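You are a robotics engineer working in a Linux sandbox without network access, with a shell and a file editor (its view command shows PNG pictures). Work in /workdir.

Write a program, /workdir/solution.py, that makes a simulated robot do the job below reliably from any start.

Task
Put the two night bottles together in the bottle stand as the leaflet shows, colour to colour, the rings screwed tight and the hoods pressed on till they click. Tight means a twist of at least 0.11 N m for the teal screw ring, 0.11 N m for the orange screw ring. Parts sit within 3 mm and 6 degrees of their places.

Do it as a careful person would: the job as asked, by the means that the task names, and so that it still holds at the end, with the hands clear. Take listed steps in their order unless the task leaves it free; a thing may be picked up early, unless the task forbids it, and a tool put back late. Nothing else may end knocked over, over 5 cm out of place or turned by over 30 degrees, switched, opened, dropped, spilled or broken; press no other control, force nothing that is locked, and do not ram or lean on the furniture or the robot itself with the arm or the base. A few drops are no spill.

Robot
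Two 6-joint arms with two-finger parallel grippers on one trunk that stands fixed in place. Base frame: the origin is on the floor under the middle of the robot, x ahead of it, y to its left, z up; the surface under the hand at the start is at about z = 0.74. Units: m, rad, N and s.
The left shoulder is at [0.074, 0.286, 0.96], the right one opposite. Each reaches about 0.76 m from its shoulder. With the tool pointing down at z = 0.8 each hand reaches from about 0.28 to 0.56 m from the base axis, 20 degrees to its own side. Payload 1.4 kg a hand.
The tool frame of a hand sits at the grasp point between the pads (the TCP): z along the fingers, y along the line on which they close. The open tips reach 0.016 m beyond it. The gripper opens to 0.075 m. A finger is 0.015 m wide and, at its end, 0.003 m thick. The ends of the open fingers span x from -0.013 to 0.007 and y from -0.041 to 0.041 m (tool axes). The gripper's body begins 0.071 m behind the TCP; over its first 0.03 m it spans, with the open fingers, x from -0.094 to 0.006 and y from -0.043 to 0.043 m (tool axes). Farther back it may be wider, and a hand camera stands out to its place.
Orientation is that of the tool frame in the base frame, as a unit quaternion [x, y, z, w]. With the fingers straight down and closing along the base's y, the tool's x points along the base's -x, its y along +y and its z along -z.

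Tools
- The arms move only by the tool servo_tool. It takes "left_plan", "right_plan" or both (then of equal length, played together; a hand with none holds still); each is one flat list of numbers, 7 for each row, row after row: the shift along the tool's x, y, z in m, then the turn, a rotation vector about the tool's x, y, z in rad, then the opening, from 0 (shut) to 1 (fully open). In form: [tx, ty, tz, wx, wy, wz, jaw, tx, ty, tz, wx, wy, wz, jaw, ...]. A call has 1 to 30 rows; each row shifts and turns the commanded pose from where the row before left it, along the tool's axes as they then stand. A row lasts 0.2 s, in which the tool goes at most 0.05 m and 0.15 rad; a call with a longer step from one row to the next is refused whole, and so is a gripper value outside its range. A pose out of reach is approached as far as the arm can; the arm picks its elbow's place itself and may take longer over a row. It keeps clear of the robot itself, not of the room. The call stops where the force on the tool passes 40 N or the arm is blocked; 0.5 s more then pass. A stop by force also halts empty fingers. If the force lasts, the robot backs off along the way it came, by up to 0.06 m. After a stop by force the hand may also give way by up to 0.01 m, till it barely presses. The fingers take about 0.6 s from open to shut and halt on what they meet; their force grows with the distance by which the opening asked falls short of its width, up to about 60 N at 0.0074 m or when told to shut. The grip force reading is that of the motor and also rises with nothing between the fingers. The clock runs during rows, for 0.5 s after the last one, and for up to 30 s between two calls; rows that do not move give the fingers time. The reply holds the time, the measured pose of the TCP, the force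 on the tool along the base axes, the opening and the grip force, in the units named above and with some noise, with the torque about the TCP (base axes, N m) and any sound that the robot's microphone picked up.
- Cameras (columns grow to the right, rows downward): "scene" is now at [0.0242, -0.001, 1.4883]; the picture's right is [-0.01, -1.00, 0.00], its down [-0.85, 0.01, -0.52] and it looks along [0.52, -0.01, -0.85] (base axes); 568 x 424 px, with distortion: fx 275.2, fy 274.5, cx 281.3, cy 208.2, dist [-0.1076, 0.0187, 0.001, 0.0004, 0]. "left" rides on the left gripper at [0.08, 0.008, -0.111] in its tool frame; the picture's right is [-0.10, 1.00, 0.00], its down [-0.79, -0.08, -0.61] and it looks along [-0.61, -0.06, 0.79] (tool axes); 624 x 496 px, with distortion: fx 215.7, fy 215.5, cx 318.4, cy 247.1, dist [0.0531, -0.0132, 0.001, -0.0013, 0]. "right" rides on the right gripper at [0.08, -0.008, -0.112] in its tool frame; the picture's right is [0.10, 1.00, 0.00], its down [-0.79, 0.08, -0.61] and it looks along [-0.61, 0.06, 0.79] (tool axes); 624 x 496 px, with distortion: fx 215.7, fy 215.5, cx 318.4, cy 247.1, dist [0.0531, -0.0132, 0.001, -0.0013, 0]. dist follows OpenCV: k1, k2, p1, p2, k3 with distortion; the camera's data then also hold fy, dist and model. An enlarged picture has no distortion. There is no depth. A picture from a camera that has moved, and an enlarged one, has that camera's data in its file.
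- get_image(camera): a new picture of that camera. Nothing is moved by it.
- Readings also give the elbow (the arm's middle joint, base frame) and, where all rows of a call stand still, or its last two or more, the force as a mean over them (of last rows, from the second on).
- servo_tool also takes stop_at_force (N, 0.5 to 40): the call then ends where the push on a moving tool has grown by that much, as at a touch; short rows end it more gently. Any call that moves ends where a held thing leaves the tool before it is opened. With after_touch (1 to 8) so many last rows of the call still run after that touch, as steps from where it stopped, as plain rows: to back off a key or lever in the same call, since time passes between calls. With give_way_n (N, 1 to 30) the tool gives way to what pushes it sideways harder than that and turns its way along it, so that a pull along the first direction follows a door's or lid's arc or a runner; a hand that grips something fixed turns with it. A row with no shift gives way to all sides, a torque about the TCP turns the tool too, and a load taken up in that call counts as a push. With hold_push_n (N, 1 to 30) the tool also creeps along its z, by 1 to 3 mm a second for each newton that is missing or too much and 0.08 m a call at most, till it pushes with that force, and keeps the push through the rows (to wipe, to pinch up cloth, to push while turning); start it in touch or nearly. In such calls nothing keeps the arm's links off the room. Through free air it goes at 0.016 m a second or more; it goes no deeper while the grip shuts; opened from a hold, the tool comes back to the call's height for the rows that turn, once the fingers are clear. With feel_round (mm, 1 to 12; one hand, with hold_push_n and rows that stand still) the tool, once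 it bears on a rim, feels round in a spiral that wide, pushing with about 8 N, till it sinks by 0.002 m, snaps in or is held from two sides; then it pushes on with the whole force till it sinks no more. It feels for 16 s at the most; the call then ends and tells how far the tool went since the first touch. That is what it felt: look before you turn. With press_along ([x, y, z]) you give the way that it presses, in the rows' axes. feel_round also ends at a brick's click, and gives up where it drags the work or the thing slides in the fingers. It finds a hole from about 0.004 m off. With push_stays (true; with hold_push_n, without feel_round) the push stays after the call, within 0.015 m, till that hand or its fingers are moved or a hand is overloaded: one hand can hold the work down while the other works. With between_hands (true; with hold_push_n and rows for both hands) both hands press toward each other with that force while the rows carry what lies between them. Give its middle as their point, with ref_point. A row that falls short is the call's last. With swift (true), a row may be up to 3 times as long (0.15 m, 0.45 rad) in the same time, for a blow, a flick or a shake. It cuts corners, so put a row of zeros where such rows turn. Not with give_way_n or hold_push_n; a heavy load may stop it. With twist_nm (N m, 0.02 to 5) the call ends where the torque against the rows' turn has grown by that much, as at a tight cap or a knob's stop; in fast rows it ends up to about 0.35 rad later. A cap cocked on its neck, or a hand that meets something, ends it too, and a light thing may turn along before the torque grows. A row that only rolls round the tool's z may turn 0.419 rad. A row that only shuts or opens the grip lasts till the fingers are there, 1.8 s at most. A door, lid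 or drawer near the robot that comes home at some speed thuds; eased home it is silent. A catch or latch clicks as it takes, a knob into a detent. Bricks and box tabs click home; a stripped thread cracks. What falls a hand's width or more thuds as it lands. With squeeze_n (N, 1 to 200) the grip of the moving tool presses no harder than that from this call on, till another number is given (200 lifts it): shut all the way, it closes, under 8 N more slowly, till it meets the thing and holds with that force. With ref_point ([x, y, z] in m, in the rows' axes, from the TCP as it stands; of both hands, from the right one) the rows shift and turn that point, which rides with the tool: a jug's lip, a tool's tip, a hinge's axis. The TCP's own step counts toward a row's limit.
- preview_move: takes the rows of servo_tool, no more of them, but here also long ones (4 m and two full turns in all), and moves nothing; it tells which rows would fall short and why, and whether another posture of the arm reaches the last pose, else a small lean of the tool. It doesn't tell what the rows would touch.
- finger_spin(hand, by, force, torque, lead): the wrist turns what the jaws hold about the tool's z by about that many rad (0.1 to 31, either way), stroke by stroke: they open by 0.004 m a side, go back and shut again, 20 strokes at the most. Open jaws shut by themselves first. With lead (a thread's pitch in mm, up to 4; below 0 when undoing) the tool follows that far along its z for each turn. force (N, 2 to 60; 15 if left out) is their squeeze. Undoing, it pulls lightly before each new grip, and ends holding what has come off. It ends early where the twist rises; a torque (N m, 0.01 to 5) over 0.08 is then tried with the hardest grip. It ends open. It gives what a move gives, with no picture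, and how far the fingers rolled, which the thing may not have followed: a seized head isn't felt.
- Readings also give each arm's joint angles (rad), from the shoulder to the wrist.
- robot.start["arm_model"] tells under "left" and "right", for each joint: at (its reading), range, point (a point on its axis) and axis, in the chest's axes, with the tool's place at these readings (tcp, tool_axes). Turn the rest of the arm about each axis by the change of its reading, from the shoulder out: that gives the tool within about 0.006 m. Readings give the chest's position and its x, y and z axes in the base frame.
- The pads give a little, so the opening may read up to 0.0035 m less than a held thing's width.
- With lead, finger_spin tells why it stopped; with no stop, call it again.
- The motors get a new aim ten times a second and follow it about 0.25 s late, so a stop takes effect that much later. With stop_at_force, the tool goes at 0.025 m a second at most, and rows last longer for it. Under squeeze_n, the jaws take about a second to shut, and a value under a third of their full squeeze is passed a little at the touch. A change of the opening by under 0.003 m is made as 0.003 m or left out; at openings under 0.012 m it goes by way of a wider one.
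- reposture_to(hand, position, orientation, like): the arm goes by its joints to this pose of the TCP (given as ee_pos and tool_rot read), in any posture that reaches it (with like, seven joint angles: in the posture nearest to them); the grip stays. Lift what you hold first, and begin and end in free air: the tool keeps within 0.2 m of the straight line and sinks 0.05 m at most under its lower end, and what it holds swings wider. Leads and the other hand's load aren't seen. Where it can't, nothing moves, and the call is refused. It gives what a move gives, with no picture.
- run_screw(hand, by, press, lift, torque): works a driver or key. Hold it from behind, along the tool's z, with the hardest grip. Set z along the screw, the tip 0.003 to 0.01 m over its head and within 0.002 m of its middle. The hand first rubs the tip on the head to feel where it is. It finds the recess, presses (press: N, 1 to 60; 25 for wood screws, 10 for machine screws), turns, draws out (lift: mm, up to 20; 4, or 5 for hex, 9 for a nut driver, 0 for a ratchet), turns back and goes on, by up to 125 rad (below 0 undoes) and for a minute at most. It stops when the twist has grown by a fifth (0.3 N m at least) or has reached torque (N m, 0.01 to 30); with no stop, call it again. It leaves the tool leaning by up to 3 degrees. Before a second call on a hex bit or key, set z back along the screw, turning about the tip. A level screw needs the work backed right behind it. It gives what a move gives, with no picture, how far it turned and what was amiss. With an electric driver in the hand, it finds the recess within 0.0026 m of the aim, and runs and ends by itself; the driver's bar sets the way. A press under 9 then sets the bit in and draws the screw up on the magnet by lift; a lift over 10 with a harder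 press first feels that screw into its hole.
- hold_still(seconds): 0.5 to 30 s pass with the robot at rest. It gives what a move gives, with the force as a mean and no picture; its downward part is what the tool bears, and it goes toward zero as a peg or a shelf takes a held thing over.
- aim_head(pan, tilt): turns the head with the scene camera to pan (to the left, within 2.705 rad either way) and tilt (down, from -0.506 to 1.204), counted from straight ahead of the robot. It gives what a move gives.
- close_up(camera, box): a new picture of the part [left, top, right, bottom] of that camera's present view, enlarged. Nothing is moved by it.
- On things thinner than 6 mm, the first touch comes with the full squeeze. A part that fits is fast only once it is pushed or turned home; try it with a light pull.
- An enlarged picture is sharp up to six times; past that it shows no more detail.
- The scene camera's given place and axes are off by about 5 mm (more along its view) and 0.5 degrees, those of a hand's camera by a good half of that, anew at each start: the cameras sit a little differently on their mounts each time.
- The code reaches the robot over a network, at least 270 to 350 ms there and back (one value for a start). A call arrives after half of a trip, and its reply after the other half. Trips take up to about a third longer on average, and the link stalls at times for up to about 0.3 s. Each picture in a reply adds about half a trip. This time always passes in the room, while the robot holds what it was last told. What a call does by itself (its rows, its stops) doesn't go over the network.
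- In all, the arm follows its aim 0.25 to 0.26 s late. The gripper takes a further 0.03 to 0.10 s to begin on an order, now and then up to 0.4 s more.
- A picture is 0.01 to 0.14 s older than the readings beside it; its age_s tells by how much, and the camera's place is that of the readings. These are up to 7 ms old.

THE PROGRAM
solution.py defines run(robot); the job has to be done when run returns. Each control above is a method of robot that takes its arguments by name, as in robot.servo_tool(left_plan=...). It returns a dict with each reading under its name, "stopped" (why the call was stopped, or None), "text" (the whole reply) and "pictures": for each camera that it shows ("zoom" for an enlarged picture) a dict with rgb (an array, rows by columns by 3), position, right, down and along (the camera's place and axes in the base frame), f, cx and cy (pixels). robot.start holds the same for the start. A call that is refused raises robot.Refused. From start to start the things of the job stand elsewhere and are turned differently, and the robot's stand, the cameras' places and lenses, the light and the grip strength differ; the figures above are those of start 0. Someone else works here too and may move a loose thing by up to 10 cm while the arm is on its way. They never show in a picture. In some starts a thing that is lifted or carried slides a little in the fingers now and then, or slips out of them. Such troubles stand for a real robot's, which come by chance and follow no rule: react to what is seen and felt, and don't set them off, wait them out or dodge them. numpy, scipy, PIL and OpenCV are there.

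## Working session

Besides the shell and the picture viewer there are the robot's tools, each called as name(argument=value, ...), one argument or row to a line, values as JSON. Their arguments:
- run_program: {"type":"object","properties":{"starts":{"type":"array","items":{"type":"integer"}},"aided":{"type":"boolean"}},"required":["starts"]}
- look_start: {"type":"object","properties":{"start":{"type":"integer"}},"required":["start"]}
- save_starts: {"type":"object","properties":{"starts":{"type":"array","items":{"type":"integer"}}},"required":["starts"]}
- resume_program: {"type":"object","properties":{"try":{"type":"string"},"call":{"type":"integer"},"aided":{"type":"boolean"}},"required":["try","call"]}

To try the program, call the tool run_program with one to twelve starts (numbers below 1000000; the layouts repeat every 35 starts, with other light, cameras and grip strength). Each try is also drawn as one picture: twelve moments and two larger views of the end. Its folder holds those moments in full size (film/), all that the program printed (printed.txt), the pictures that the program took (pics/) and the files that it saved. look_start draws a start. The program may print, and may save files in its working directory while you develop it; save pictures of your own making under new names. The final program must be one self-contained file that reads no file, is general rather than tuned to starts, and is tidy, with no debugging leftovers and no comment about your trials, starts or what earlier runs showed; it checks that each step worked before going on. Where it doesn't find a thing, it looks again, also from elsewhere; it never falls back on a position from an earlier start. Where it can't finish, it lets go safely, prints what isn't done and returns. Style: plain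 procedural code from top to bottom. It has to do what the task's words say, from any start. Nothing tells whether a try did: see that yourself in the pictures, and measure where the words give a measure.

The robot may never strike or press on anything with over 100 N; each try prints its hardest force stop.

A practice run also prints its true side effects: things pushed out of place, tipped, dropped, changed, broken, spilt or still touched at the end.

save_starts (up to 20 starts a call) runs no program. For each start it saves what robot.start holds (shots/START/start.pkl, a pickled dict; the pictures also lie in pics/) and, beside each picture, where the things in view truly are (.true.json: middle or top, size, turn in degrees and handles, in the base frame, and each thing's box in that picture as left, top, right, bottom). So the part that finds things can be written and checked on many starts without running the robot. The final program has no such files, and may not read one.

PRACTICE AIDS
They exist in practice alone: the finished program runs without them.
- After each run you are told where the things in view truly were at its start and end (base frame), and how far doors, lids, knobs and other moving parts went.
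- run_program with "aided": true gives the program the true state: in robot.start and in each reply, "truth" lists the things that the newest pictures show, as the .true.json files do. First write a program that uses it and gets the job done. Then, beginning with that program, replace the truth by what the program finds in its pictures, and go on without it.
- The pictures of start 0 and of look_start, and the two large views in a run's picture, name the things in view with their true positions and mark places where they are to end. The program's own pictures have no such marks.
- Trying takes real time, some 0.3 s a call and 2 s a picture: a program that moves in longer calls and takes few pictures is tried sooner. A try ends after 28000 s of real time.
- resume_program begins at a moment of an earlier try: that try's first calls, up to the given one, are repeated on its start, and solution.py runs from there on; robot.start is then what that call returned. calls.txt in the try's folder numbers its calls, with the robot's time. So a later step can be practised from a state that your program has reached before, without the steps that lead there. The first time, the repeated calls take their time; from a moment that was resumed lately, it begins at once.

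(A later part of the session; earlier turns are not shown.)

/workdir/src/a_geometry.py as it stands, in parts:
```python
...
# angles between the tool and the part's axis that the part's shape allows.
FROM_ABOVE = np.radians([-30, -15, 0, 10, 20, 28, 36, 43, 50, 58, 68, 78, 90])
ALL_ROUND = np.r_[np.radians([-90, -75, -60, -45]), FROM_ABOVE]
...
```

```bash
cd /workdir; tail -n +271 src/g_steps.py
```

```text
def bring(hand, name, carry):
    """Carries the held part over its seat and lowers it into it."""
    goal, place = carry.goal, carry.place
    go_over(hand, *goal(), place.depth + 0.015)
    watch(hand, name)
    require(look_closely(hand, name, 0.003, 0.08, place.support), f"the {name} does not show in the {hand} hand")
    if place.depth > place.close + 0.02:
        line_up(hand, goal, UP, place.depth + 0.004, 0.003)
    for _ in range(3):
        require(approach(hand, goal, UP, place.close + 0.013, 0.012), f"the {name} meets something on its way down")
        look_closely(hand, name, 0.002, 0.05, place.support)
        line_up(hand, goal, UP, place.close + 0.002, 0.001)
        approach(hand, goal, UP, 0, 0.005, steer=0)
        look_closely(hand, name, 0.002, 0.07, place.support)
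        if np.all(misfit(name) < [0.005, 0.0045, 0.2 if S.parts[name].kind == "teat" else 0.09]):
            return
        rise(hand, max(0.01, place.close + 0.022 - misfit(name)[1]))
    raise Setback(f"the {name} does not go down into its place")


def press_home(hand):
    """Presses the held hood down, harder and harder, till it clicks."""
    set_jaws(hand, 0, squeeze_n=45)
    for _ in range(10):
        if S.clicks or upward_force(hand) > 32:
            break
        bear_down(hand, 5)


def seat(name, carry):
    """Puts a held part in its place on the stand, and looks whether it sits right."""
    part, place = S.parts[name], carry.place
    hand, socket, spot = part.parent, place.support[0], UP * SEATS[part.kind][1]
    loosen(socket, [0.001, 0.001, 0, 0, 0])
    S.clicks = 0
    bring(hand, name, carry)
    if part.kind == "hood":
        press_home(hand)
        part.clicked |= S.clicks > 0
    let_go(hand, name)
    loosen(socket, [0.0007, 0.0007, 0, 0, 0])
    look_for(hand, name, 0.002, 0.09, place.support)
    require(np.all(misfit(name) < SITS_RIGHT), f"the {name} sits askew")
    require(part.kind != "hood" or part.clicked, f"the {name} did not click")
    part.seated, part.done = True, part.kind not in ("ring", "hood")
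    if part.kind == "teat":
        put_part(name, place.base, spot + S.x[S.block[name]][:3] * [1, 1, 0], [0.0007, 0.0007, 0.0003, 0.005, 0.005])
    else:
        put_part(name, place.base, spot, [0.0003, 0.0003, 0.001 if part.kind == "ring" else 0.0002, 0.002, 0.002])


def fit_in(name):
    """Takes a part from wherever it is to its place on the stand, or to where it can be gripped better."""
    part, stops = S.parts[name], None
    require(part.known, f"the {name} is not to be seen")
    if part.parent not in SIDE:
        plan, stops = plan_pick(name)
        pick(name, plan)
    elif part.attempts % 3 == 0:
        stops = stopovers(name)
    carry = plan_carry(part.parent, name, seat_of(name))
    if stops or np.isinf(carry.cost):
        put_down(name, stops)
    else:
        seat(name, carry)


# ---------------------------------------------------------------- screwing

def plan_strokes(name):
    """The hand, the lean and the range of azimuths that turn a ring best."""
    p, R = grip_table("ring's flange")
    p, leans, plans = p + seat_of(name).pose()[0] - UP * 0.002, GRIPS["ring's flange"][3], []
    for hand in SIDE:
        cost = rate(hand, p, R, OPEN, 0.05, [name, *stack_of(name)]) + 12 * (leans[:, None] - 0.2) ** 2
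        for lean, start, count in product(range(len(leans)), range(len(AZIMUTHS)), range(5, 19)):
            worst = cost[lean, (start - np.arange(count + 1)) % len(AZIMUTHS)].max()
            plans.append(SimpleNamespace(cost=worst + 18 / (count - 2), hand=hand, lean=lean, start=AZIMUTHS[start],
                                         sweep=AZIMUTHS[count]))
    best = cheapest(plans)
    require(best is not None, f"the {name} can't be reached for turning")
    return best


def press(hand, force):
    """Presses straight down with this force."""
    bear_down(hand, force - max(upward_force(hand), 0))
    play(hand, [], rest=6, hold_push_n=force, press_along=(-UP @ S.arms[hand].command[1]).tolist())


def screw_on(name):
    """Screws a ring down in strokes. The push keeps the bottle from turning along, and limits the twist."""
    plan, support = plan_strokes(name), stack_of(name)
    hand, (offset, hold) = plan.hand, (table[plan.lean, 0] for table in grip_table("ring's flange"))

    def goal(turned=0.0):
        spin = rot(UP * (plan.start - turned))
        return frame(name)[0] + spin @ offset, spin @ hold

    def turned_so_far():
        across = frame(hand)[1][:, 1]
        return (plan.start - np.arctan2(-across[0], across[1]) + 1) % (2 * np.pi) - 1

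    def swing(last, force, **options):
        """Takes the tool round the ring's axis, from where it is."""
        angles = np.linspace(turned_so_far(), last, int(abs(last - turned_so_far()) / 0.095) + 2)
        poses = [braced(hand, *reading_for(hand, *goal(angle)), force) for angle in angles]
        p = S.arms[hand].command[0]
        if force:
            options.update(turn=0.1, hold_push_n=force, press_along=(-UP @ poses[0][1]).tolist())
        return play(hand, [(p + spot - poses[0][0], axes) for spot, axes in poses[1:]], **options)

    def measure_height():
        loosen(name, [0, 0, 0.001, 0, 0])
        loosen(support[0], [0.0007, 0.0007, 0, 0, 0])
        require(look_closely(hand, name, 0.0005, 0.01, support), f"the {name} does not show on its bottle")
        return S.x[S.block[name]][2]

    S.arms[hand].jaw = 1.0
    go_over(hand, *goal(), 0.05)
    watch(hand, name)
    approach(hand, goal, UP, 0.012, 0.013)
    for _ in range(int(14 / plan.sweep) + 3):
        measure_height()
        line_up(hand, goal, UP, 0, 0.002)
        require(close_on(hand, "ring's flange") == 0, f"the jaws did not close on the {name} as they should")
        press(hand, 16)
        reply = swing(plan.sweep - 0.35, 16, rest=0, twist_nm=0.15)
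        S.x[S.block[name]][2] -= THREAD_PITCH * turned_so_far() / (2 * np.pi)
        twist = 0.0
        if "torque" in (reply["stopped"] or ""):
            press(hand, 16)
            twist = swing(turned_so_far() + 0.35, 16, rest=0)[hand + "_ft_torque"][2]
        unload(hand)
        set_jaws(hand, OPEN, rest=3)
        rise(hand, 0.008)
        if twist > 0.17 and measure_height() < TIGHT_HEIGHT + 0.0012:
            S.parts[name].done = True
            return rise(hand, 0.045)
        check_move(hand, swing(0, 0, rest=4))
    raise Setback(f"the {name} does not get tight")


# ---------------------------------------------------------------- the job

def inspect(name):
    """Looks whether a hood still stands over its socket: with the head's camera, and in doubt from close by."""
    part, support = S.parts[name], stack_of(name)
    for hand in SIDE:
        park(hand)
    loosen(support[0], [0.001, 0.001, 0, 0, 0])
    fit = observe(enlarged_view("scene", middle_of(name) - UP * 0.05, 0.11), [support[0], name]).get(name)
    if fit is None or not fit.good:
        plan = plan_pick(name)[0]
        offset, hold = (table[plan.index] for table in grip_table(plan.grip))
        go_over(plan.hand, frame(name)[0] + offset, hold, 0.07)
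        watch(plan.hand, name)
        look_for(plan.hand, name, 0.01, 0.15, support)
        part.seated = np.all(misfit(name) < SITS_RIGHT)
        require(part.seated, f"the {name} no longer sits right")
    part.done = True


def back_off():
    """Opens a hand that holds no part, and lifts both hands clear of the table."""
    for hand, arm in S.arms.items():
        if arm.jaw == 0:
            unload(hand)
            play(hand, [], rest=6)
            if held_by(hand) and not gripping(hand):
                lose_hold(held_by(hand))
            if not held_by(hand):
                set_jaws(hand, S.reply[hand + "_opening"] + 0.014, rest=3)
        p, R, _ = frame(hand)
        crowded = free_distance(placed(moving_points(hand), p, R)).min() < 0.012
        nudge(hand, UP * hover_rise(hand, p, R, 0.04 * crowded), step=0.012)


def attempt(step, *arguments):
    """Takes a step. After a setback it says what happened, and gets the hands clear for a new look at the table."""
    try:
        step(*arguments)
    except (Setback, S.robot.Refused) as setback:
        print(setback)
        S.surveyed = False
        back_off()


def get_ready():
    """Turns the head to the table, and has each hand's camera look at its fingers till they show well."""
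    call("aim_head", pan=0.0, tilt=1.02)
    for hand in SIDE:
        for y in (0.45, 0.35, 0.25):
            travel(hand, np.array([0.25, y * SIDE[hand], 1.0]), tool_axes(0, 0))
            picture = S.robot.close_up(camera=hand, box=[230, 170, 430, 330])["pictures"]["zoom"]
            if observe_fingers(take_in(hand, picture)):
                break


def share_out(a, b):
    """Tubes and teats have no colour: gives each bottle the one that is easier to bring to it."""
    picks = [rate_picks(name, frame(name)[:2], [S.parts[name].kind]) for name in (a, b)]
    plans = [plan_move(name, source, seat_of(name)) for name in (a, b) for source in picks]
    costs = [plan.cost if plan else 20 for plan in plans]
    if costs[1] + costs[2] < costs[0] + costs[3]:
        S.block[a], S.block[b], S.parts[a].R, S.parts[b].R = S.block[b], S.block[a], S.parts[b].R, S.parts[a].R


def still_to_do():
    """The parts that are not yet fitted, in the leaflet's order."""
    return [f"{colour} {kind}" for kind in SEATS for colour in COLOURS if not S.parts[f"{colour} {kind}"].done]


def next_step():
    """Works on one part of the kind whose turn it is: the one that is begun, else the one tried less often."""
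    kind = S.parts[still_to_do()[0]].kind
    parts = {name: S.parts[name] for name in still_to_do() if S.parts[name].kind == kind}
    name = min(parts, key=lambda n: (kind == "hood" and parts[n].seated, parts[n].parent is None, parts[n].attempts))
    parts[name].attempts += 1
    if missing() or not S.surveyed:
        survey()
    require(plate_pose("socket") is not None, "the stand is not to be seen")
    if kind in ("tube", "teat") and sum(part.known and part.parent is None for part in parts.values()) == 2:
        share_out(*parts)
    if not parts[name].seated:
        fit_in(name)
    elif kind == "ring":
        screw_on(name)
    else:
        inspect(name)


def run(robot):
    cv2.setNumThreads(1)
    S.robot, S.surveyed = robot, False
    start_filter(robot.start)
    attempt(get_ready)
    while still_to_do() and max(S.parts[name].attempts for name in still_to_do()) < MOST_ATTEMPTS:
        attempt(next_step)
    for hand in [*SIDE] * 2:
        if held_by(hand):
            attempt(put_down, held_by(hand))
        attempt(park, hand)
    print("Not done: " + ", ".join(still_to_do()) if still_to_do() else "Both bottles are put together.")
```

```bash
cd /workdir; cp -r src src_v4; sed -i 's/FROM_ABOVE = np.radians(\[-30, -15, 0, 10, 20, 28, 36, 43, 50, 58, 68, 78, 90\])/FROM_ABOVE = np.radians([-30, -15, 0, 10, 20, 28, 36, 43, 48, 51, 58, 68, 78, 90])/' src/a_geometry.py; grep -n "^FROM_ABOVE" src/a_geometry.py
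cat > dev/build.py <<'EOF'
import glob,re
parts=[open(f).read().strip("\n") for f in sorted(glob.glob("/workdir/src/*.py"))]
text="\n\n\n".join(parts)+"\n"
open("/workdir/solution.py","w").write(text)
compile(text,"solution.py","exec")
print(len(text.split("\n")), max(map(len,text.split("\n"))))
EOF
python dev/build.py; python -m pyflakes solution.py 2>&1 | head; cat dev/stub.py; timeout 900 python dev/plan1.py 4 7 12 26 2>&1 | tail
```

```text
49:FROM_ABOVE = np.radians([-30, -15, 0, 10, 20, 28, 36, 43, 48, 51, 58, 68, 78, 90])
1832 126
python3.13: No module named pyflakes
import sys; sys.path.insert(0,'/workdir/dev')
from devrun import run
4 2s tbo:l36/1.9 obo:l20/0.9 ttu:r28/1.4 otu:l20/0.9 tte:r48/3.1 ote:l43/2.0 tri:l10/0.5 ori:r48/2.4 tho:l10/0.5 oho:l28/1.2
7 2s tbo:l10/0.5 obo:r20/1.0 ttu:r51/17.3 otu:l36/1.7 tte:l20/0.9 ote:l20/1.0 tri:l10/0.4 ori:r36/1.7 tho:l10/0.6 oho:l20/0.9
12 2s tbo:l28/1.2 obo:r20/1.0 ttu:r20/0.8 otu:l28/1.3 tte:r20/0.9 ote:l20/1.0 tri:l51/4.8 ori:r36/1.8 tho:l0/0.5 oho:l28/1.2
26 7s tbo:l20/0.8 obo:r28/1.4 ttu:l43/2.0 otu:l-52/11.1n[tube's stem] tte:l0/0.7 ote:l28/1.3 tri:l20/0.8 ori:r36/1.8 tho:l20/0.8 oho:r36/1.7
```

run_program(
  starts=[112,131,117,119,116,109,105,106,107,108,110,111],
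)

```text
start 112: the program ran to its end; ended at 1534 s after 711 calls; force stops 0; side effects: none; picture: runs/033_start112/film.png
truly, at the start (base frame, m): bottle stand middle [0.415, 0.144, 0.758], turned -104.0 degrees; teal wide bottle middle [0.476, 0.39, 0.79], turned 1.0 degrees; vent tube middle [0.636, 0.17, 0.759], turned -87.0 degrees; wide teat middle [0.589, 0.321, 0.759], turned 22.0 degrees; orange wide bottle middle [0.428, -0.203, 0.79], turned 10.0 degrees; vent tube middle [0.603, 0.057, 0.779], turned 68.0 degrees; wide teat middle [0.475, -0.03, 0.759], turned 105.0 degrees; teal screw ring middle [0.344, 0.364, 0.748], turned 102.0 degrees; teal bottle hood middle [0.495, 0.478, 0.767], turned 42.0 degrees; orange screw ring middle [0.614, -0.059, 0.748], turned 124.0 degrees; orange bottle hood middle [0.39, -0.11, 0.767], turned -38.0 degrees; tube holder middle [0.594, 0.176, 0.777], turned -103.0 degrees
truly, at the end (base frame, m): bottle stand middle [0.415, 0.144, 0.758], turned -104.0 degrees; teal wide bottle middle [0.434, 0.199, 0.802], turned -48.0 degrees; vent tube middle [0.408, 0.089, 0.825], turned -171.0 degrees; wide teat middle [0.408, 0.089, 0.873], turned -28.0 degrees; orange wide bottle middle [0.408, 0.089, 0.802], turned 28.0 degrees; vent tube middle [0.435, 0.198, 0.825], turned 72.0 degrees; teal screw ring middle [0.434, 0.199, 0.852], turned -35.0 degrees; teal bottle hood middle [0.434, 0.199, 0.874], turned 2.0 degrees; orange screw ring middle [0.408, 0.089, 0.852], turned 41.0 degrees; orange bottle hood middle [0.408, 0.089, 0.874], turned -17.0 degrees
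Both bottles are put together.

start 131: the program ran to its end; ended at 1551 s after 745 calls; force stops 0; side effects: none; picture: runs/033_start131/film.png
truly, at the start (base frame, m): bottle stand middle [0.504, 0.1, 0.758], turned -90.0 degrees; teal wide bottle middle [0.391, -0.007, 0.79], turned 83.0 degrees; vent tube middle [0.592, 0.1, 0.754], turned 59.0 degrees; wide teat middle [0.403, 0.415, 0.759], turned -148.0 degrees; orange wide bottle middle [0.44, -0.273, 0.79], turned -38.0 degrees; vent tube middle [0.666, 0.269, 0.779], turned -13.0 degrees; wide teat middle [0.385, -0.147, 0.759], turned 116.0 degrees; teal screw ring middle [0.36, 0.153, 0.748], turned -22.0 degrees; teal bottle hood middle [0.495, 0.293, 0.767], turned -17.0 degrees; orange screw ring middle [0.633, -0.181, 0.748], turned -41.0 degrees; orange bottle hood middle [0.528, -0.081, 0.767], turned 126.0 degrees; tube holder middle [0.639, 0.145, 0.777], turned -85.0 degrees
truly, at the end (base frame, m): bottle stand middle [0.504, 0.1, 0.758], turned -90.0 degrees; teal wide bottle middle [0.511, 0.156, 0.802], turned 85.0 degrees; vent tube middle [0.51, 0.044, 0.825], turned -71.0 degrees; orange wide bottle middle [0.509, 0.045, 0.802], turned -38.0 degrees; vent tube middle [0.511, 0.156, 0.825], turned -51.0 degrees; wide teat middle [0.511, 0.044, 0.873], turned 112.0 degrees; teal screw ring middle [0.511, 0.156, 0.852], turned -119.0 degrees; teal bottle hood middle [0.511, 0.156, 0.874], turned -36.0 degrees; orange screw ring middle [0.509, 0.045, 0.852], turned -131.0 degrees; orange bottle hood middle [0.509, 0.045, 0.874], turned 127.0 degrees
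Both bottles are put together.

start 117: the program ran to its end; ended at 1519 s after 695 calls; force stops 0; side effects: none; picture: runs/033_start117/film.png
truly, at the start (base frame, m): bottle stand middle [0.416, 0.015, 0.758], turned 2.0 degrees; teal wide bottle middle [0.588, 0.132, 0.79], turned 143.0 degrees; vent tube middle [0.584, 0.221, 0.779], turned -40.0 degrees; wide teat middle [0.416, 0.13, 0.759], turned 36.0 degrees; orange wide bottle middle [0.501, -0.351, 0.79], turned 28.0 degrees; vent tube middle [0.472, -0.183, 0.779], turned -55.0 degrees; wide teat middle [0.551, -0.14, 0.759], turned 147.0 degrees; teal screw ring middle [0.756, 0.288, 0.748], turned 154.0 degrees; teal bottle hood middle [0.329, 0.261, 0.767], turned 176.0 degrees; orange screw ring middle [0.669, -0.299, 0.748], turned 2.0 degrees; orange bottle hood middle [0.382, -0.104, 0.767], turned -78.0 degrees
truly, at the end (base frame, m): bottle stand middle [0.416, 0.015, 0.758], turned 2.0 degrees; teal wide bottle middle [0.361, 0.02, 0.802], turned 108.0 degrees; vent tube middle [0.474, 0.024, 0.825], turned -74.0 degrees; orange wide bottle middle [0.473, 0.024, 0.802], turned 59.0 degrees; vent tube middle [0.361, 0.021, 0.825], turned -41.0 degrees; wide teat middle [0.474, 0.024, 0.873], turned 152.0 degrees; teal screw ring middle [0.361, 0.02, 0.852], turned 5.0 degrees; teal bottle hood middle [0.361, 0.02, 0.874], turned -144.0 degrees; orange screw ring middle [0.473, 0.024, 0.852], turned -67.0 degrees; orange bottle hood middle [0.473, 0.024, 0.874], turned -68.0 degrees
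Both bottles are put together.

start 119: the program ran to its end; ended at 1388 s after 647 calls; force stops 0; side effects: none; picture: runs/033_start119/film.png
truly, at the start (base frame, m): bottle stand middle [0.34, 0.022, 0.758], turned -37.0 degrees; teal wide bottle middle [0.575, 0.1, 0.79], turned 119.0 degrees; vent tube middle [0.332, 0.255, 0.779], turned 127.0 degrees; wide teat middle [0.51, 0.237, 0.759], turned -111.0 degrees; orange wide bottle middle [0.512, -0.208, 0.79], turned 40.0 degrees; vent tube middle [0.5, -0.393, 0.779], turned 81.0 degrees; wide teat middle [0.394, -0.222, 0.759], turned -95.0 degrees; teal screw ring middle [0.338, 0.222, 0.748], turned -115.0 degrees; teal bottle hood middle [0.637, 0.24, 0.767], turned -114.0 degrees; orange screw ring middle [0.711, -0.335, 0.748], turned -27.0 degrees; orange bottle hood middle [0.603, -0.249, 0.767], turned -85.0 degrees
truly, at the end (base frame, m): bottle stand middle [0.34, 0.023, 0.758], turned -37.0 degrees; teal wide bottle middle [0.3, 0.061, 0.802], turned 62.0 degrees; vent tube middle [0.3, 0.061, 0.825], turned 81.0 degrees; orange wide bottle middle [0.388, -0.005, 0.802], turned 55.0 degrees; vent tube middle [0.388, -0.005, 0.825], turned 114.0 degrees; wide teat middle [0.388, -0.004, 0.873], turned 179.0 degrees; teal screw ring middle [0.3, 0.061, 0.852], turned 118.0 degrees; teal bottle hood middle [0.3, 0.061, 0.874], turned -173.0 degrees; orange screw ring middle [0.388, -0.005, 0.852], turned -89.0 degrees; orange bottle hood middle [0.388, -0.005, 0.874], turned -45.0 degrees
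Both bottles are put together.

start 116: the program ran to its end; ended at 1708 s after 798 calls; force stops 0; side effects: none; picture: runs/033_start116/film.png
truly, at the start (base frame, m): bottle stand middle [0.39, 0.107, 0.758], turned 9.0 degrees; teal wide bottle middle [0.388, 0.384, 0.79], turned -164.0 degrees; vent tube middle [0.616, 0.033, 0.759], turned -100.0 degrees; wide teat middle [0.441, -0.111, 0.759], turned 10.0 degrees; orange wide bottle middle [0.593, -0.118, 0.79], turned -90.0 degrees; vent tube middle [0.628, 0.135, 0.779], turned 180.0 degrees; wide teat middle [0.553, -0.241, 0.759], turned -82.0 degrees; teal screw ring middle [0.619, 0.29, 0.748], turned 40.0 degrees; teal bottle hood middle [0.518, 0.429, 0.767], turned 111.0 degrees; orange screw ring middle [0.343, -0.13, 0.748], turned -71.0 degrees; orange bottle hood middle [0.586, -0.323, 0.767], turned 70.0 degrees; tube holder middle [0.577, 0.041, 0.777], turned -94.0 degrees
truly, at the end (base frame, m): bottle stand middle [0.391, 0.107, 0.758], turned 9.0 degrees; teal wide bottle middle [0.334, 0.104, 0.802], turned 128.0 degrees; vent tube middle [0.335, 0.104, 0.825], turned -15.0 degrees; wide teat middle [0.444, 0.122, 0.873], turned 10.0 degrees; orange wide bottle middle [0.445, 0.122, 0.802], turned -79.0 degrees; vent tube middle [0.444, 0.122, 0.825], turned 153.0 degrees; teal screw ring middle [0.334, 0.104, 0.852], turned -108.0 degrees; teal bottle hood middle [0.334, 0.104, 0.874], turned 62.0 degrees; orange screw ring middle [0.445, 0.122, 0.852], turned -152.0 degrees; orange bottle hood middle [0.445, 0.122, 0.874], turned 121.0 degrees
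the jaws did not close on the teal tube as they should
the teal tube is not where it should be
Both bottles are put together.

start 109: the program ran to its end; ended at 1436 s after 685 calls; force stops 0; side effects: none; picture: runs/033_start109/film.png
truly, at the start (base frame, m): bottle stand middle [0.446, 0.119, 0.758], turned 25.0 degrees; teal wide bottle middle [0.662, 0.336, 0.79], turned -63.0 degrees; vent tube middle [0.498, 0.34, 0.779], turned 113.0 degrees; wide teat middle [0.667, 0.432, 0.759], turned 58.0 degrees; orange wide bottle middle [0.399, -0.078, 0.79], turned 81.0 degrees; vent tube middle [0.494, -0.102, 0.779], turned 78.0 degrees; wide teat middle [0.652, 0.013, 0.759], turned -14.0 degrees; teal screw ring middle [0.448, 0.43, 0.748], turned -158.0 degrees; teal bottle hood middle [0.279, 0.193, 0.767], turned 4.0 degrees; orange screw ring middle [0.609, -0.215, 0.748], turned 30.0 degrees; orange bottle hood middle [0.49, -0.023, 0.767], turned 81.0 degrees
truly, at the end (base frame, m): bottle stand middle [0.446, 0.119, 0.758], turned 25.0 degrees; teal wide bottle middle [0.394, 0.101, 0.802], turned -108.0 degrees; vent tube middle [0.393, 0.102, 0.825], turned 70.0 degrees; wide teat middle [0.496, 0.148, 0.873], turned 9.0 degrees; orange wide bottle middle [0.495, 0.148, 0.802], turned 94.0 degrees; vent tube middle [0.496, 0.149, 0.825], turned -139.0 degrees; teal screw ring middle [0.394, 0.101, 0.852], turned 53.0 degrees; teal bottle hood middle [0.394, 0.101, 0.874], turned 4.0 degrees; orange screw ring middle [0.495, 0.148, 0.852], turned -42.0 degrees; orange bottle hood middle [0.495, 0.148, 0.874], turned 81.0 degrees
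the orange tube is not where it should be
Both bottles are put together.

start 105: the program ran to its end; ended at 1385 s after 653 calls; force stops 0; side effects: none; picture: runs/033_start105/film.png
truly, at the start (base frame, m): bottle stand middle [0.371, 0.025, 0.758], turned -105.0 degrees; teal wide bottle middle [0.509, -0.089, 0.79], turned 102.0 degrees; vent tube middle [0.451, -0.321, 0.779], turned 59.0 degrees; wide teat middle [0.541, 0.184, 0.759], turned -144.0 degrees; orange wide bottle middle [0.607, -0.188, 0.79], turned -50.0 degrees; vent tube middle [0.692, -0.36, 0.779], turned -168.0 degrees; wide teat middle [0.48, -0.208, 0.759], turned -129.0 degrees; teal screw ring middle [0.363, 0.203, 0.748], turned 88.0 degrees; teal bottle hood middle [0.676, 0.214, 0.767], turned 79.0 degrees; orange screw ring middle [0.554, -0.413, 0.748], turned -81.0 degrees; orange bottle hood middle [0.572, -0.324, 0.767], turned 85.0 degrees; tube holder middle [0.62, -0.05, 0.777], turned -90.0 degrees
truly, at the end (base frame, m): bottle stand middle [0.371, 0.025, 0.758], turned -105.0 degrees; teal wide bottle middle [0.393, 0.079, 0.802], turned 104.0 degrees; vent tube middle [0.362, -0.029, 0.825], turned 87.0 degrees; orange wide bottle middle [0.362, -0.029, 0.802], turned -27.0 degrees; vent tube middle [0.392, 0.08, 0.825], turned -126.0 degrees; wide teat middle [0.362, -0.029, 0.873], turned -111.0 degrees; teal screw ring middle [0.393, 0.079, 0.852], turned -41.0 degrees; teal bottle hood middle [0.393, 0.079, 0.874], turned 58.0 degrees; orange screw ring middle [0.362, -0.029, 0.852], turned -132.0 degrees; orange bottle hood middle [0.362, -0.029, 0.874], turned 125.0 degrees
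Both bottles are put together.

start 106: the program ran to its end; ended at 1496 s after 692 calls; force stops 0; side effects: none; picture: runs/033_start106/film.png
truly, at the start (base frame, m): bottle stand middle [0.366, 0.061, 0.758], turned -23.0 degrees; teal wide bottle middle [0.418, 0.22, 0.79], turned -102.0 degrees; vent tube middle [0.619, 0.217, 0.779], turned 24.0 degrees; wide teat middle [0.613, 0.296, 0.759], turned 34.0 degrees; orange wide bottle middle [0.617, -0.094, 0.79], turned 62.0 degrees; vent tube middle [0.543, -0.275, 0.779], turned -17.0 degrees; wide teat middle [0.351, -0.191, 0.759], turned -84.0 degrees; teal screw ring middle [0.524, 0.214, 0.748], turned 133.0 degrees; teal bottle hood middle [0.487, 0.312, 0.767], turned 102.0 degrees; orange screw ring middle [0.427, -0.088, 0.748], turned -176.0 degrees; orange bottle hood middle [0.435, -0.287, 0.767], turned 18.0 degrees; tube holder middle [0.57, 0.05, 0.777], turned -90.0 degrees
truly, at the end (base frame, m): bottle stand middle [0.366, 0.061, 0.758], turned -23.0 degrees; teal wide bottle middle [0.318, 0.089, 0.802], turned -149.0 degrees; vent tube middle [0.42, 0.046, 0.825], turned -13.0 degrees; wide teat middle [0.419, 0.045, 0.873], turned -40.0 degrees; orange wide bottle middle [0.421, 0.045, 0.802], turned 66.0 degrees; vent tube middle [0.319, 0.09, 0.825], turned 8.0 degrees; teal screw ring middle [0.318, 0.089, 0.852], turned -4.0 degrees; teal bottle hood middle [0.318, 0.089, 0.874], turned 62.0 degrees; orange screw ring middle [0.421, 0.045, 0.852], turned 88.0 degrees; orange bottle hood middle [0.421, 0.045, 0.874], turned 57.0 degrees
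Both bottles are put together.

start 107: the program ran to its end; ended at 1522 s after 716 calls; force stops 0; side effects: none; picture: runs/033_start107/film.png
truly, at the start (base frame, m): bottle stand middle [0.504, 0.1, 0.758], turned -90.0 degrees; teal wide bottle middle [0.359, 0.051, 0.79], turned -119.0 degrees; vent tube middle [0.553, 0.385, 0.779], turned 108.0 degrees; wide teat middle [0.538, 0.479, 0.759], turned -91.0 degrees; orange wide bottle middle [0.533, -0.191, 0.79], turned -88.0 degrees; vent tube middle [0.555, 0.318, 0.779], turned 73.0 degrees; wide teat middle [0.424, -0.067, 0.759], turned -176.0 degrees; teal screw ring middle [0.374, 0.245, 0.748], turned 169.0 degrees; teal bottle hood middle [0.411, 0.342, 0.767], turned -174.0 degrees; orange screw ring middle [0.314, -0.036, 0.748], turned -103.0 degrees; orange bottle hood middle [0.489, -0.301, 0.767], turned 178.0 degrees; tube holder middle [0.62, 0.1, 0.777], turned -90.0 degrees
truly, at the end (base frame, m): bottle stand middle [0.505, 0.1, 0.758], turned -90.0 degrees; teal wide bottle middle [0.511, 0.157, 0.802], turned 145.0 degrees; vent tube middle [0.513, 0.045, 0.825], turned 57.0 degrees; orange wide bottle middle [0.512, 0.045, 0.802], turned -84.0 degrees; vent tube middle [0.512, 0.158, 0.825], turned 34.0 degrees; wide teat middle [0.512, 0.046, 0.873], turned -173.0 degrees; teal screw ring middle [0.511, 0.157, 0.852], turned 52.0 degrees; teal bottle hood middle [0.511, 0.157, 0.874], turned 156.0 degrees; orange screw ring middle [0.512, 0.045, 0.852], turned -179.0 degrees; orange bottle hood middle [0.512, 0.045, 0.874], turned -142.0 degrees
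no longer in the same place: orange bottle
Both bottles are put together.

start 108: the program ran to its end; ended at 1345 s after 638 calls; force stops 0; side effects: none; picture: runs/033_start108/film.png
truly, at the start (base frame, m): bottle stand middle [0.38, -0.068, 0.758], turned 23.0 degrees; teal wide bottle middle [0.509, 0.087, 0.79], turned 64.0 degrees; vent tube middle [0.533, 0.225, 0.779], turned -131.0 degrees; wide teat middle [0.628, 0.099, 0.759], turned -141.0 degrees; orange wide bottle middle [0.631, -0.269, 0.79], turned -49.0 degrees; vent tube middle [0.381, -0.246, 0.779], turned -131.0 degrees; teal screw ring middle [0.337, 0.084, 0.748], turned 128.0 degrees; teal bottle hood middle [0.56, 0.341, 0.767], turned 74.0 degrees; orange screw ring middle [0.405, -0.205, 0.748], turned 90.0 degrees; orange bottle hood middle [0.579, -0.183, 0.767], turned -178.0 degrees; tube holder middle [0.62, -0.05, 0.777], turned -90.0 degrees
truly, at the end (base frame, m): bottle stand middle [0.38, -0.068, 0.758], turned 23.0 degrees; teal wide bottle middle [0.327, -0.086, 0.802], turned 26.0 degrees; vent tube middle [0.428, -0.039, 0.825], turned -175.0 degrees; wide teat middle [0.428, -0.039, 0.873], turned -175.0 degrees; orange wide bottle middle [0.429, -0.039, 0.802], turned -14.0 degrees; vent tube middle [0.326, -0.086, 0.825], turned -117.0 degrees; teal screw ring middle [0.327, -0.086, 0.852], turned 9.0 degrees; teal bottle hood middle [0.327, -0.086, 0.874], turned 16.0 degrees; orange screw ring middle [0.429, -0.039, 0.852], turned 6.0 degrees; orange bottle hood middle [0.429, -0.039, 0.874], turned -152.0 degrees
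Both bottles are put together.

start 110: the program ran to its end; ended at 1520 s after 712 calls; force stops 0; side effects: none; picture: runs/033_start110/film.png
truly, at the start (base frame, m): bottle stand middle [0.408, -0.046, 0.758], turned 5.0 degrees; teal wide bottle middle [0.47, 0.174, 0.79], turned -132.0 degrees; vent tube middle [0.357, 0.263, 0.754], turned 3.0 degrees; wide teat middle [0.462, 0.086, 0.759], turned 51.0 degrees; orange wide bottle middle [0.302, 0.076, 0.79], turned 40.0 degrees; vent tube middle [0.611, -0.122, 0.779], turned -168.0 degrees; wide teat middle [0.535, -0.157, 0.759], turned 153.0 degrees; teal screw ring middle [0.364, 0.326, 0.748], turned -67.0 degrees; teal bottle hood middle [0.571, 0.169, 0.767], turned -127.0 degrees; orange screw ring middle [0.626, -0.252, 0.748], turned -66.0 degrees; orange bottle hood middle [0.529, -0.246, 0.767], turned 78.0 degrees
truly, at the end (base frame, m): bottle stand middle [0.409, -0.045, 0.758], turned 5.0 degrees; teal wide bottle middle [0.354, -0.044, 0.802], turned 178.0 degrees; vent tube middle [0.464, -0.034, 0.825], turned -2.0 degrees; orange wide bottle middle [0.464, -0.033, 0.802], turned -5.0 degrees; vent tube middle [0.354, -0.045, 0.825], turned -170.0 degrees; wide teat middle [0.464, -0.034, 0.873], turned 167.0 degrees; teal screw ring middle [0.354, -0.044, 0.852], turned 154.0 degrees; teal bottle hood middle [0.354, -0.044, 0.874], turned -126.0 degrees; orange screw ring middle [0.464, -0.033, 0.852], turned -152.0 degrees; orange bottle hood middle [0.464, -0.033, 0.874], turned 98.0 degrees
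Both bottles are put together.

start 111: the program ran to its end; ended at 1453 s after 671 calls; force stops 0; side effects: none; picture: runs/033_start111/film.png
truly, at the start (base frame, m): bottle stand middle [0.335, -0.059, 0.758], turned 94.0 degrees; teal wide bottle middle [0.491, 0.241, 0.79], turned -48.0 degrees; vent tube middle [0.478, 0.069, 0.779], turned -115.0 degrees; wide teat middle [0.407, 0.168, 0.759], turned -179.0 degrees; orange wide bottle middle [0.468, -0.18, 0.79], turned 3.0 degrees; vent tube middle [0.384, -0.259, 0.779], turned 138.0 degrees; wide teat middle [0.596, -0.344, 0.759], turned 55.0 degrees; teal screw ring middle [0.544, 0.332, 0.748], turned 0.0 degrees; teal bottle hood middle [0.268, 0.271, 0.767], turned -89.0 degrees; orange screw ring middle [0.445, -0.286, 0.748], turned 44.0 degrees; orange bottle hood middle [0.619, -0.248, 0.767], turned 152.0 degrees; tube holder middle [0.57, 0.0, 0.777], turned -90.0 degrees
truly, at the end (base frame, m): bottle stand middle [0.335, -0.059, 0.758], turned 94.0 degrees; teal wide bottle middle [0.332, -0.115, 0.802], turned -102.0 degrees; vent tube middle [0.325, -0.003, 0.825], turned -155.0 degrees; wide teat middle [0.324, -0.003, 0.873], turned 132.0 degrees; orange wide bottle middle [0.324, -0.003, 0.802], turned 17.0 degrees; vent tube middle [0.332, -0.114, 0.825], turned 143.0 degrees; teal screw ring middle [0.332, -0.115, 0.852], turned -167.0 degrees; teal bottle hood middle [0.332, -0.115, 0.874], turned -75.0 degrees; orange screw ring middle [0.325, -0.003, 0.852], turned -12.0 degrees; orange bottle hood middle [0.325, -0.003, 0.874], turned -168.0 degrees
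no longer in the same place: teal bottle
Both bottles are put together.
```

```bash
cd /workdir; cp solution.py dev/solution_033.py; ls runs/033_start112 runs/033_start112/film; ls runs/033_start112/pics | wc -l; head -5 runs/033_start112/calls.txt | cut -c1-300; for d in runs/033_*; do echo $d; cat $d/printed.txt; done
```

```text
runs/033_start112:
calls.txt
film
film.png
pics
printed.txt
solution.py

runs/033_start112/film:
00_0s.png
01_46s.png
02_97s.png
03_142s.png
04_229s.png
05_362s.png
06_538s.png
07_704s.png
08_871s.png
09_1029s.png
10_1273s.png
11_1534s.png
366
1 1.4 s aim_head
2 5.2 s servo_tool
3 5.5 s close_up
4 7.9 s servo_tool
5 8.3 s close_up
runs/033_start105
Both bottles are put together.
runs/033_start106
Both bottles are put together.
runs/033_start107
no longer in the same place: orange bottle
Both bottles are put together.
runs/033_start108
Both bottles are put together.
runs/033_start109
the orange tube is not where it should be
Both bottles are put together.
runs/033_start110
Both bottles are put together.
runs/033_start111
no longer in the same place: teal bottle
Both bottles are put together.
runs/033_start112
Both bottles are put together.
runs/033_start116
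the jaws did not close on the teal tube as they should
the teal tube is not where it should be
Both bottles are put together.
runs/033_start117
Both bottles are put together.
runs/033_start119
Both bottles are put together.
runs/033_start131
Both bottles are put together.
```

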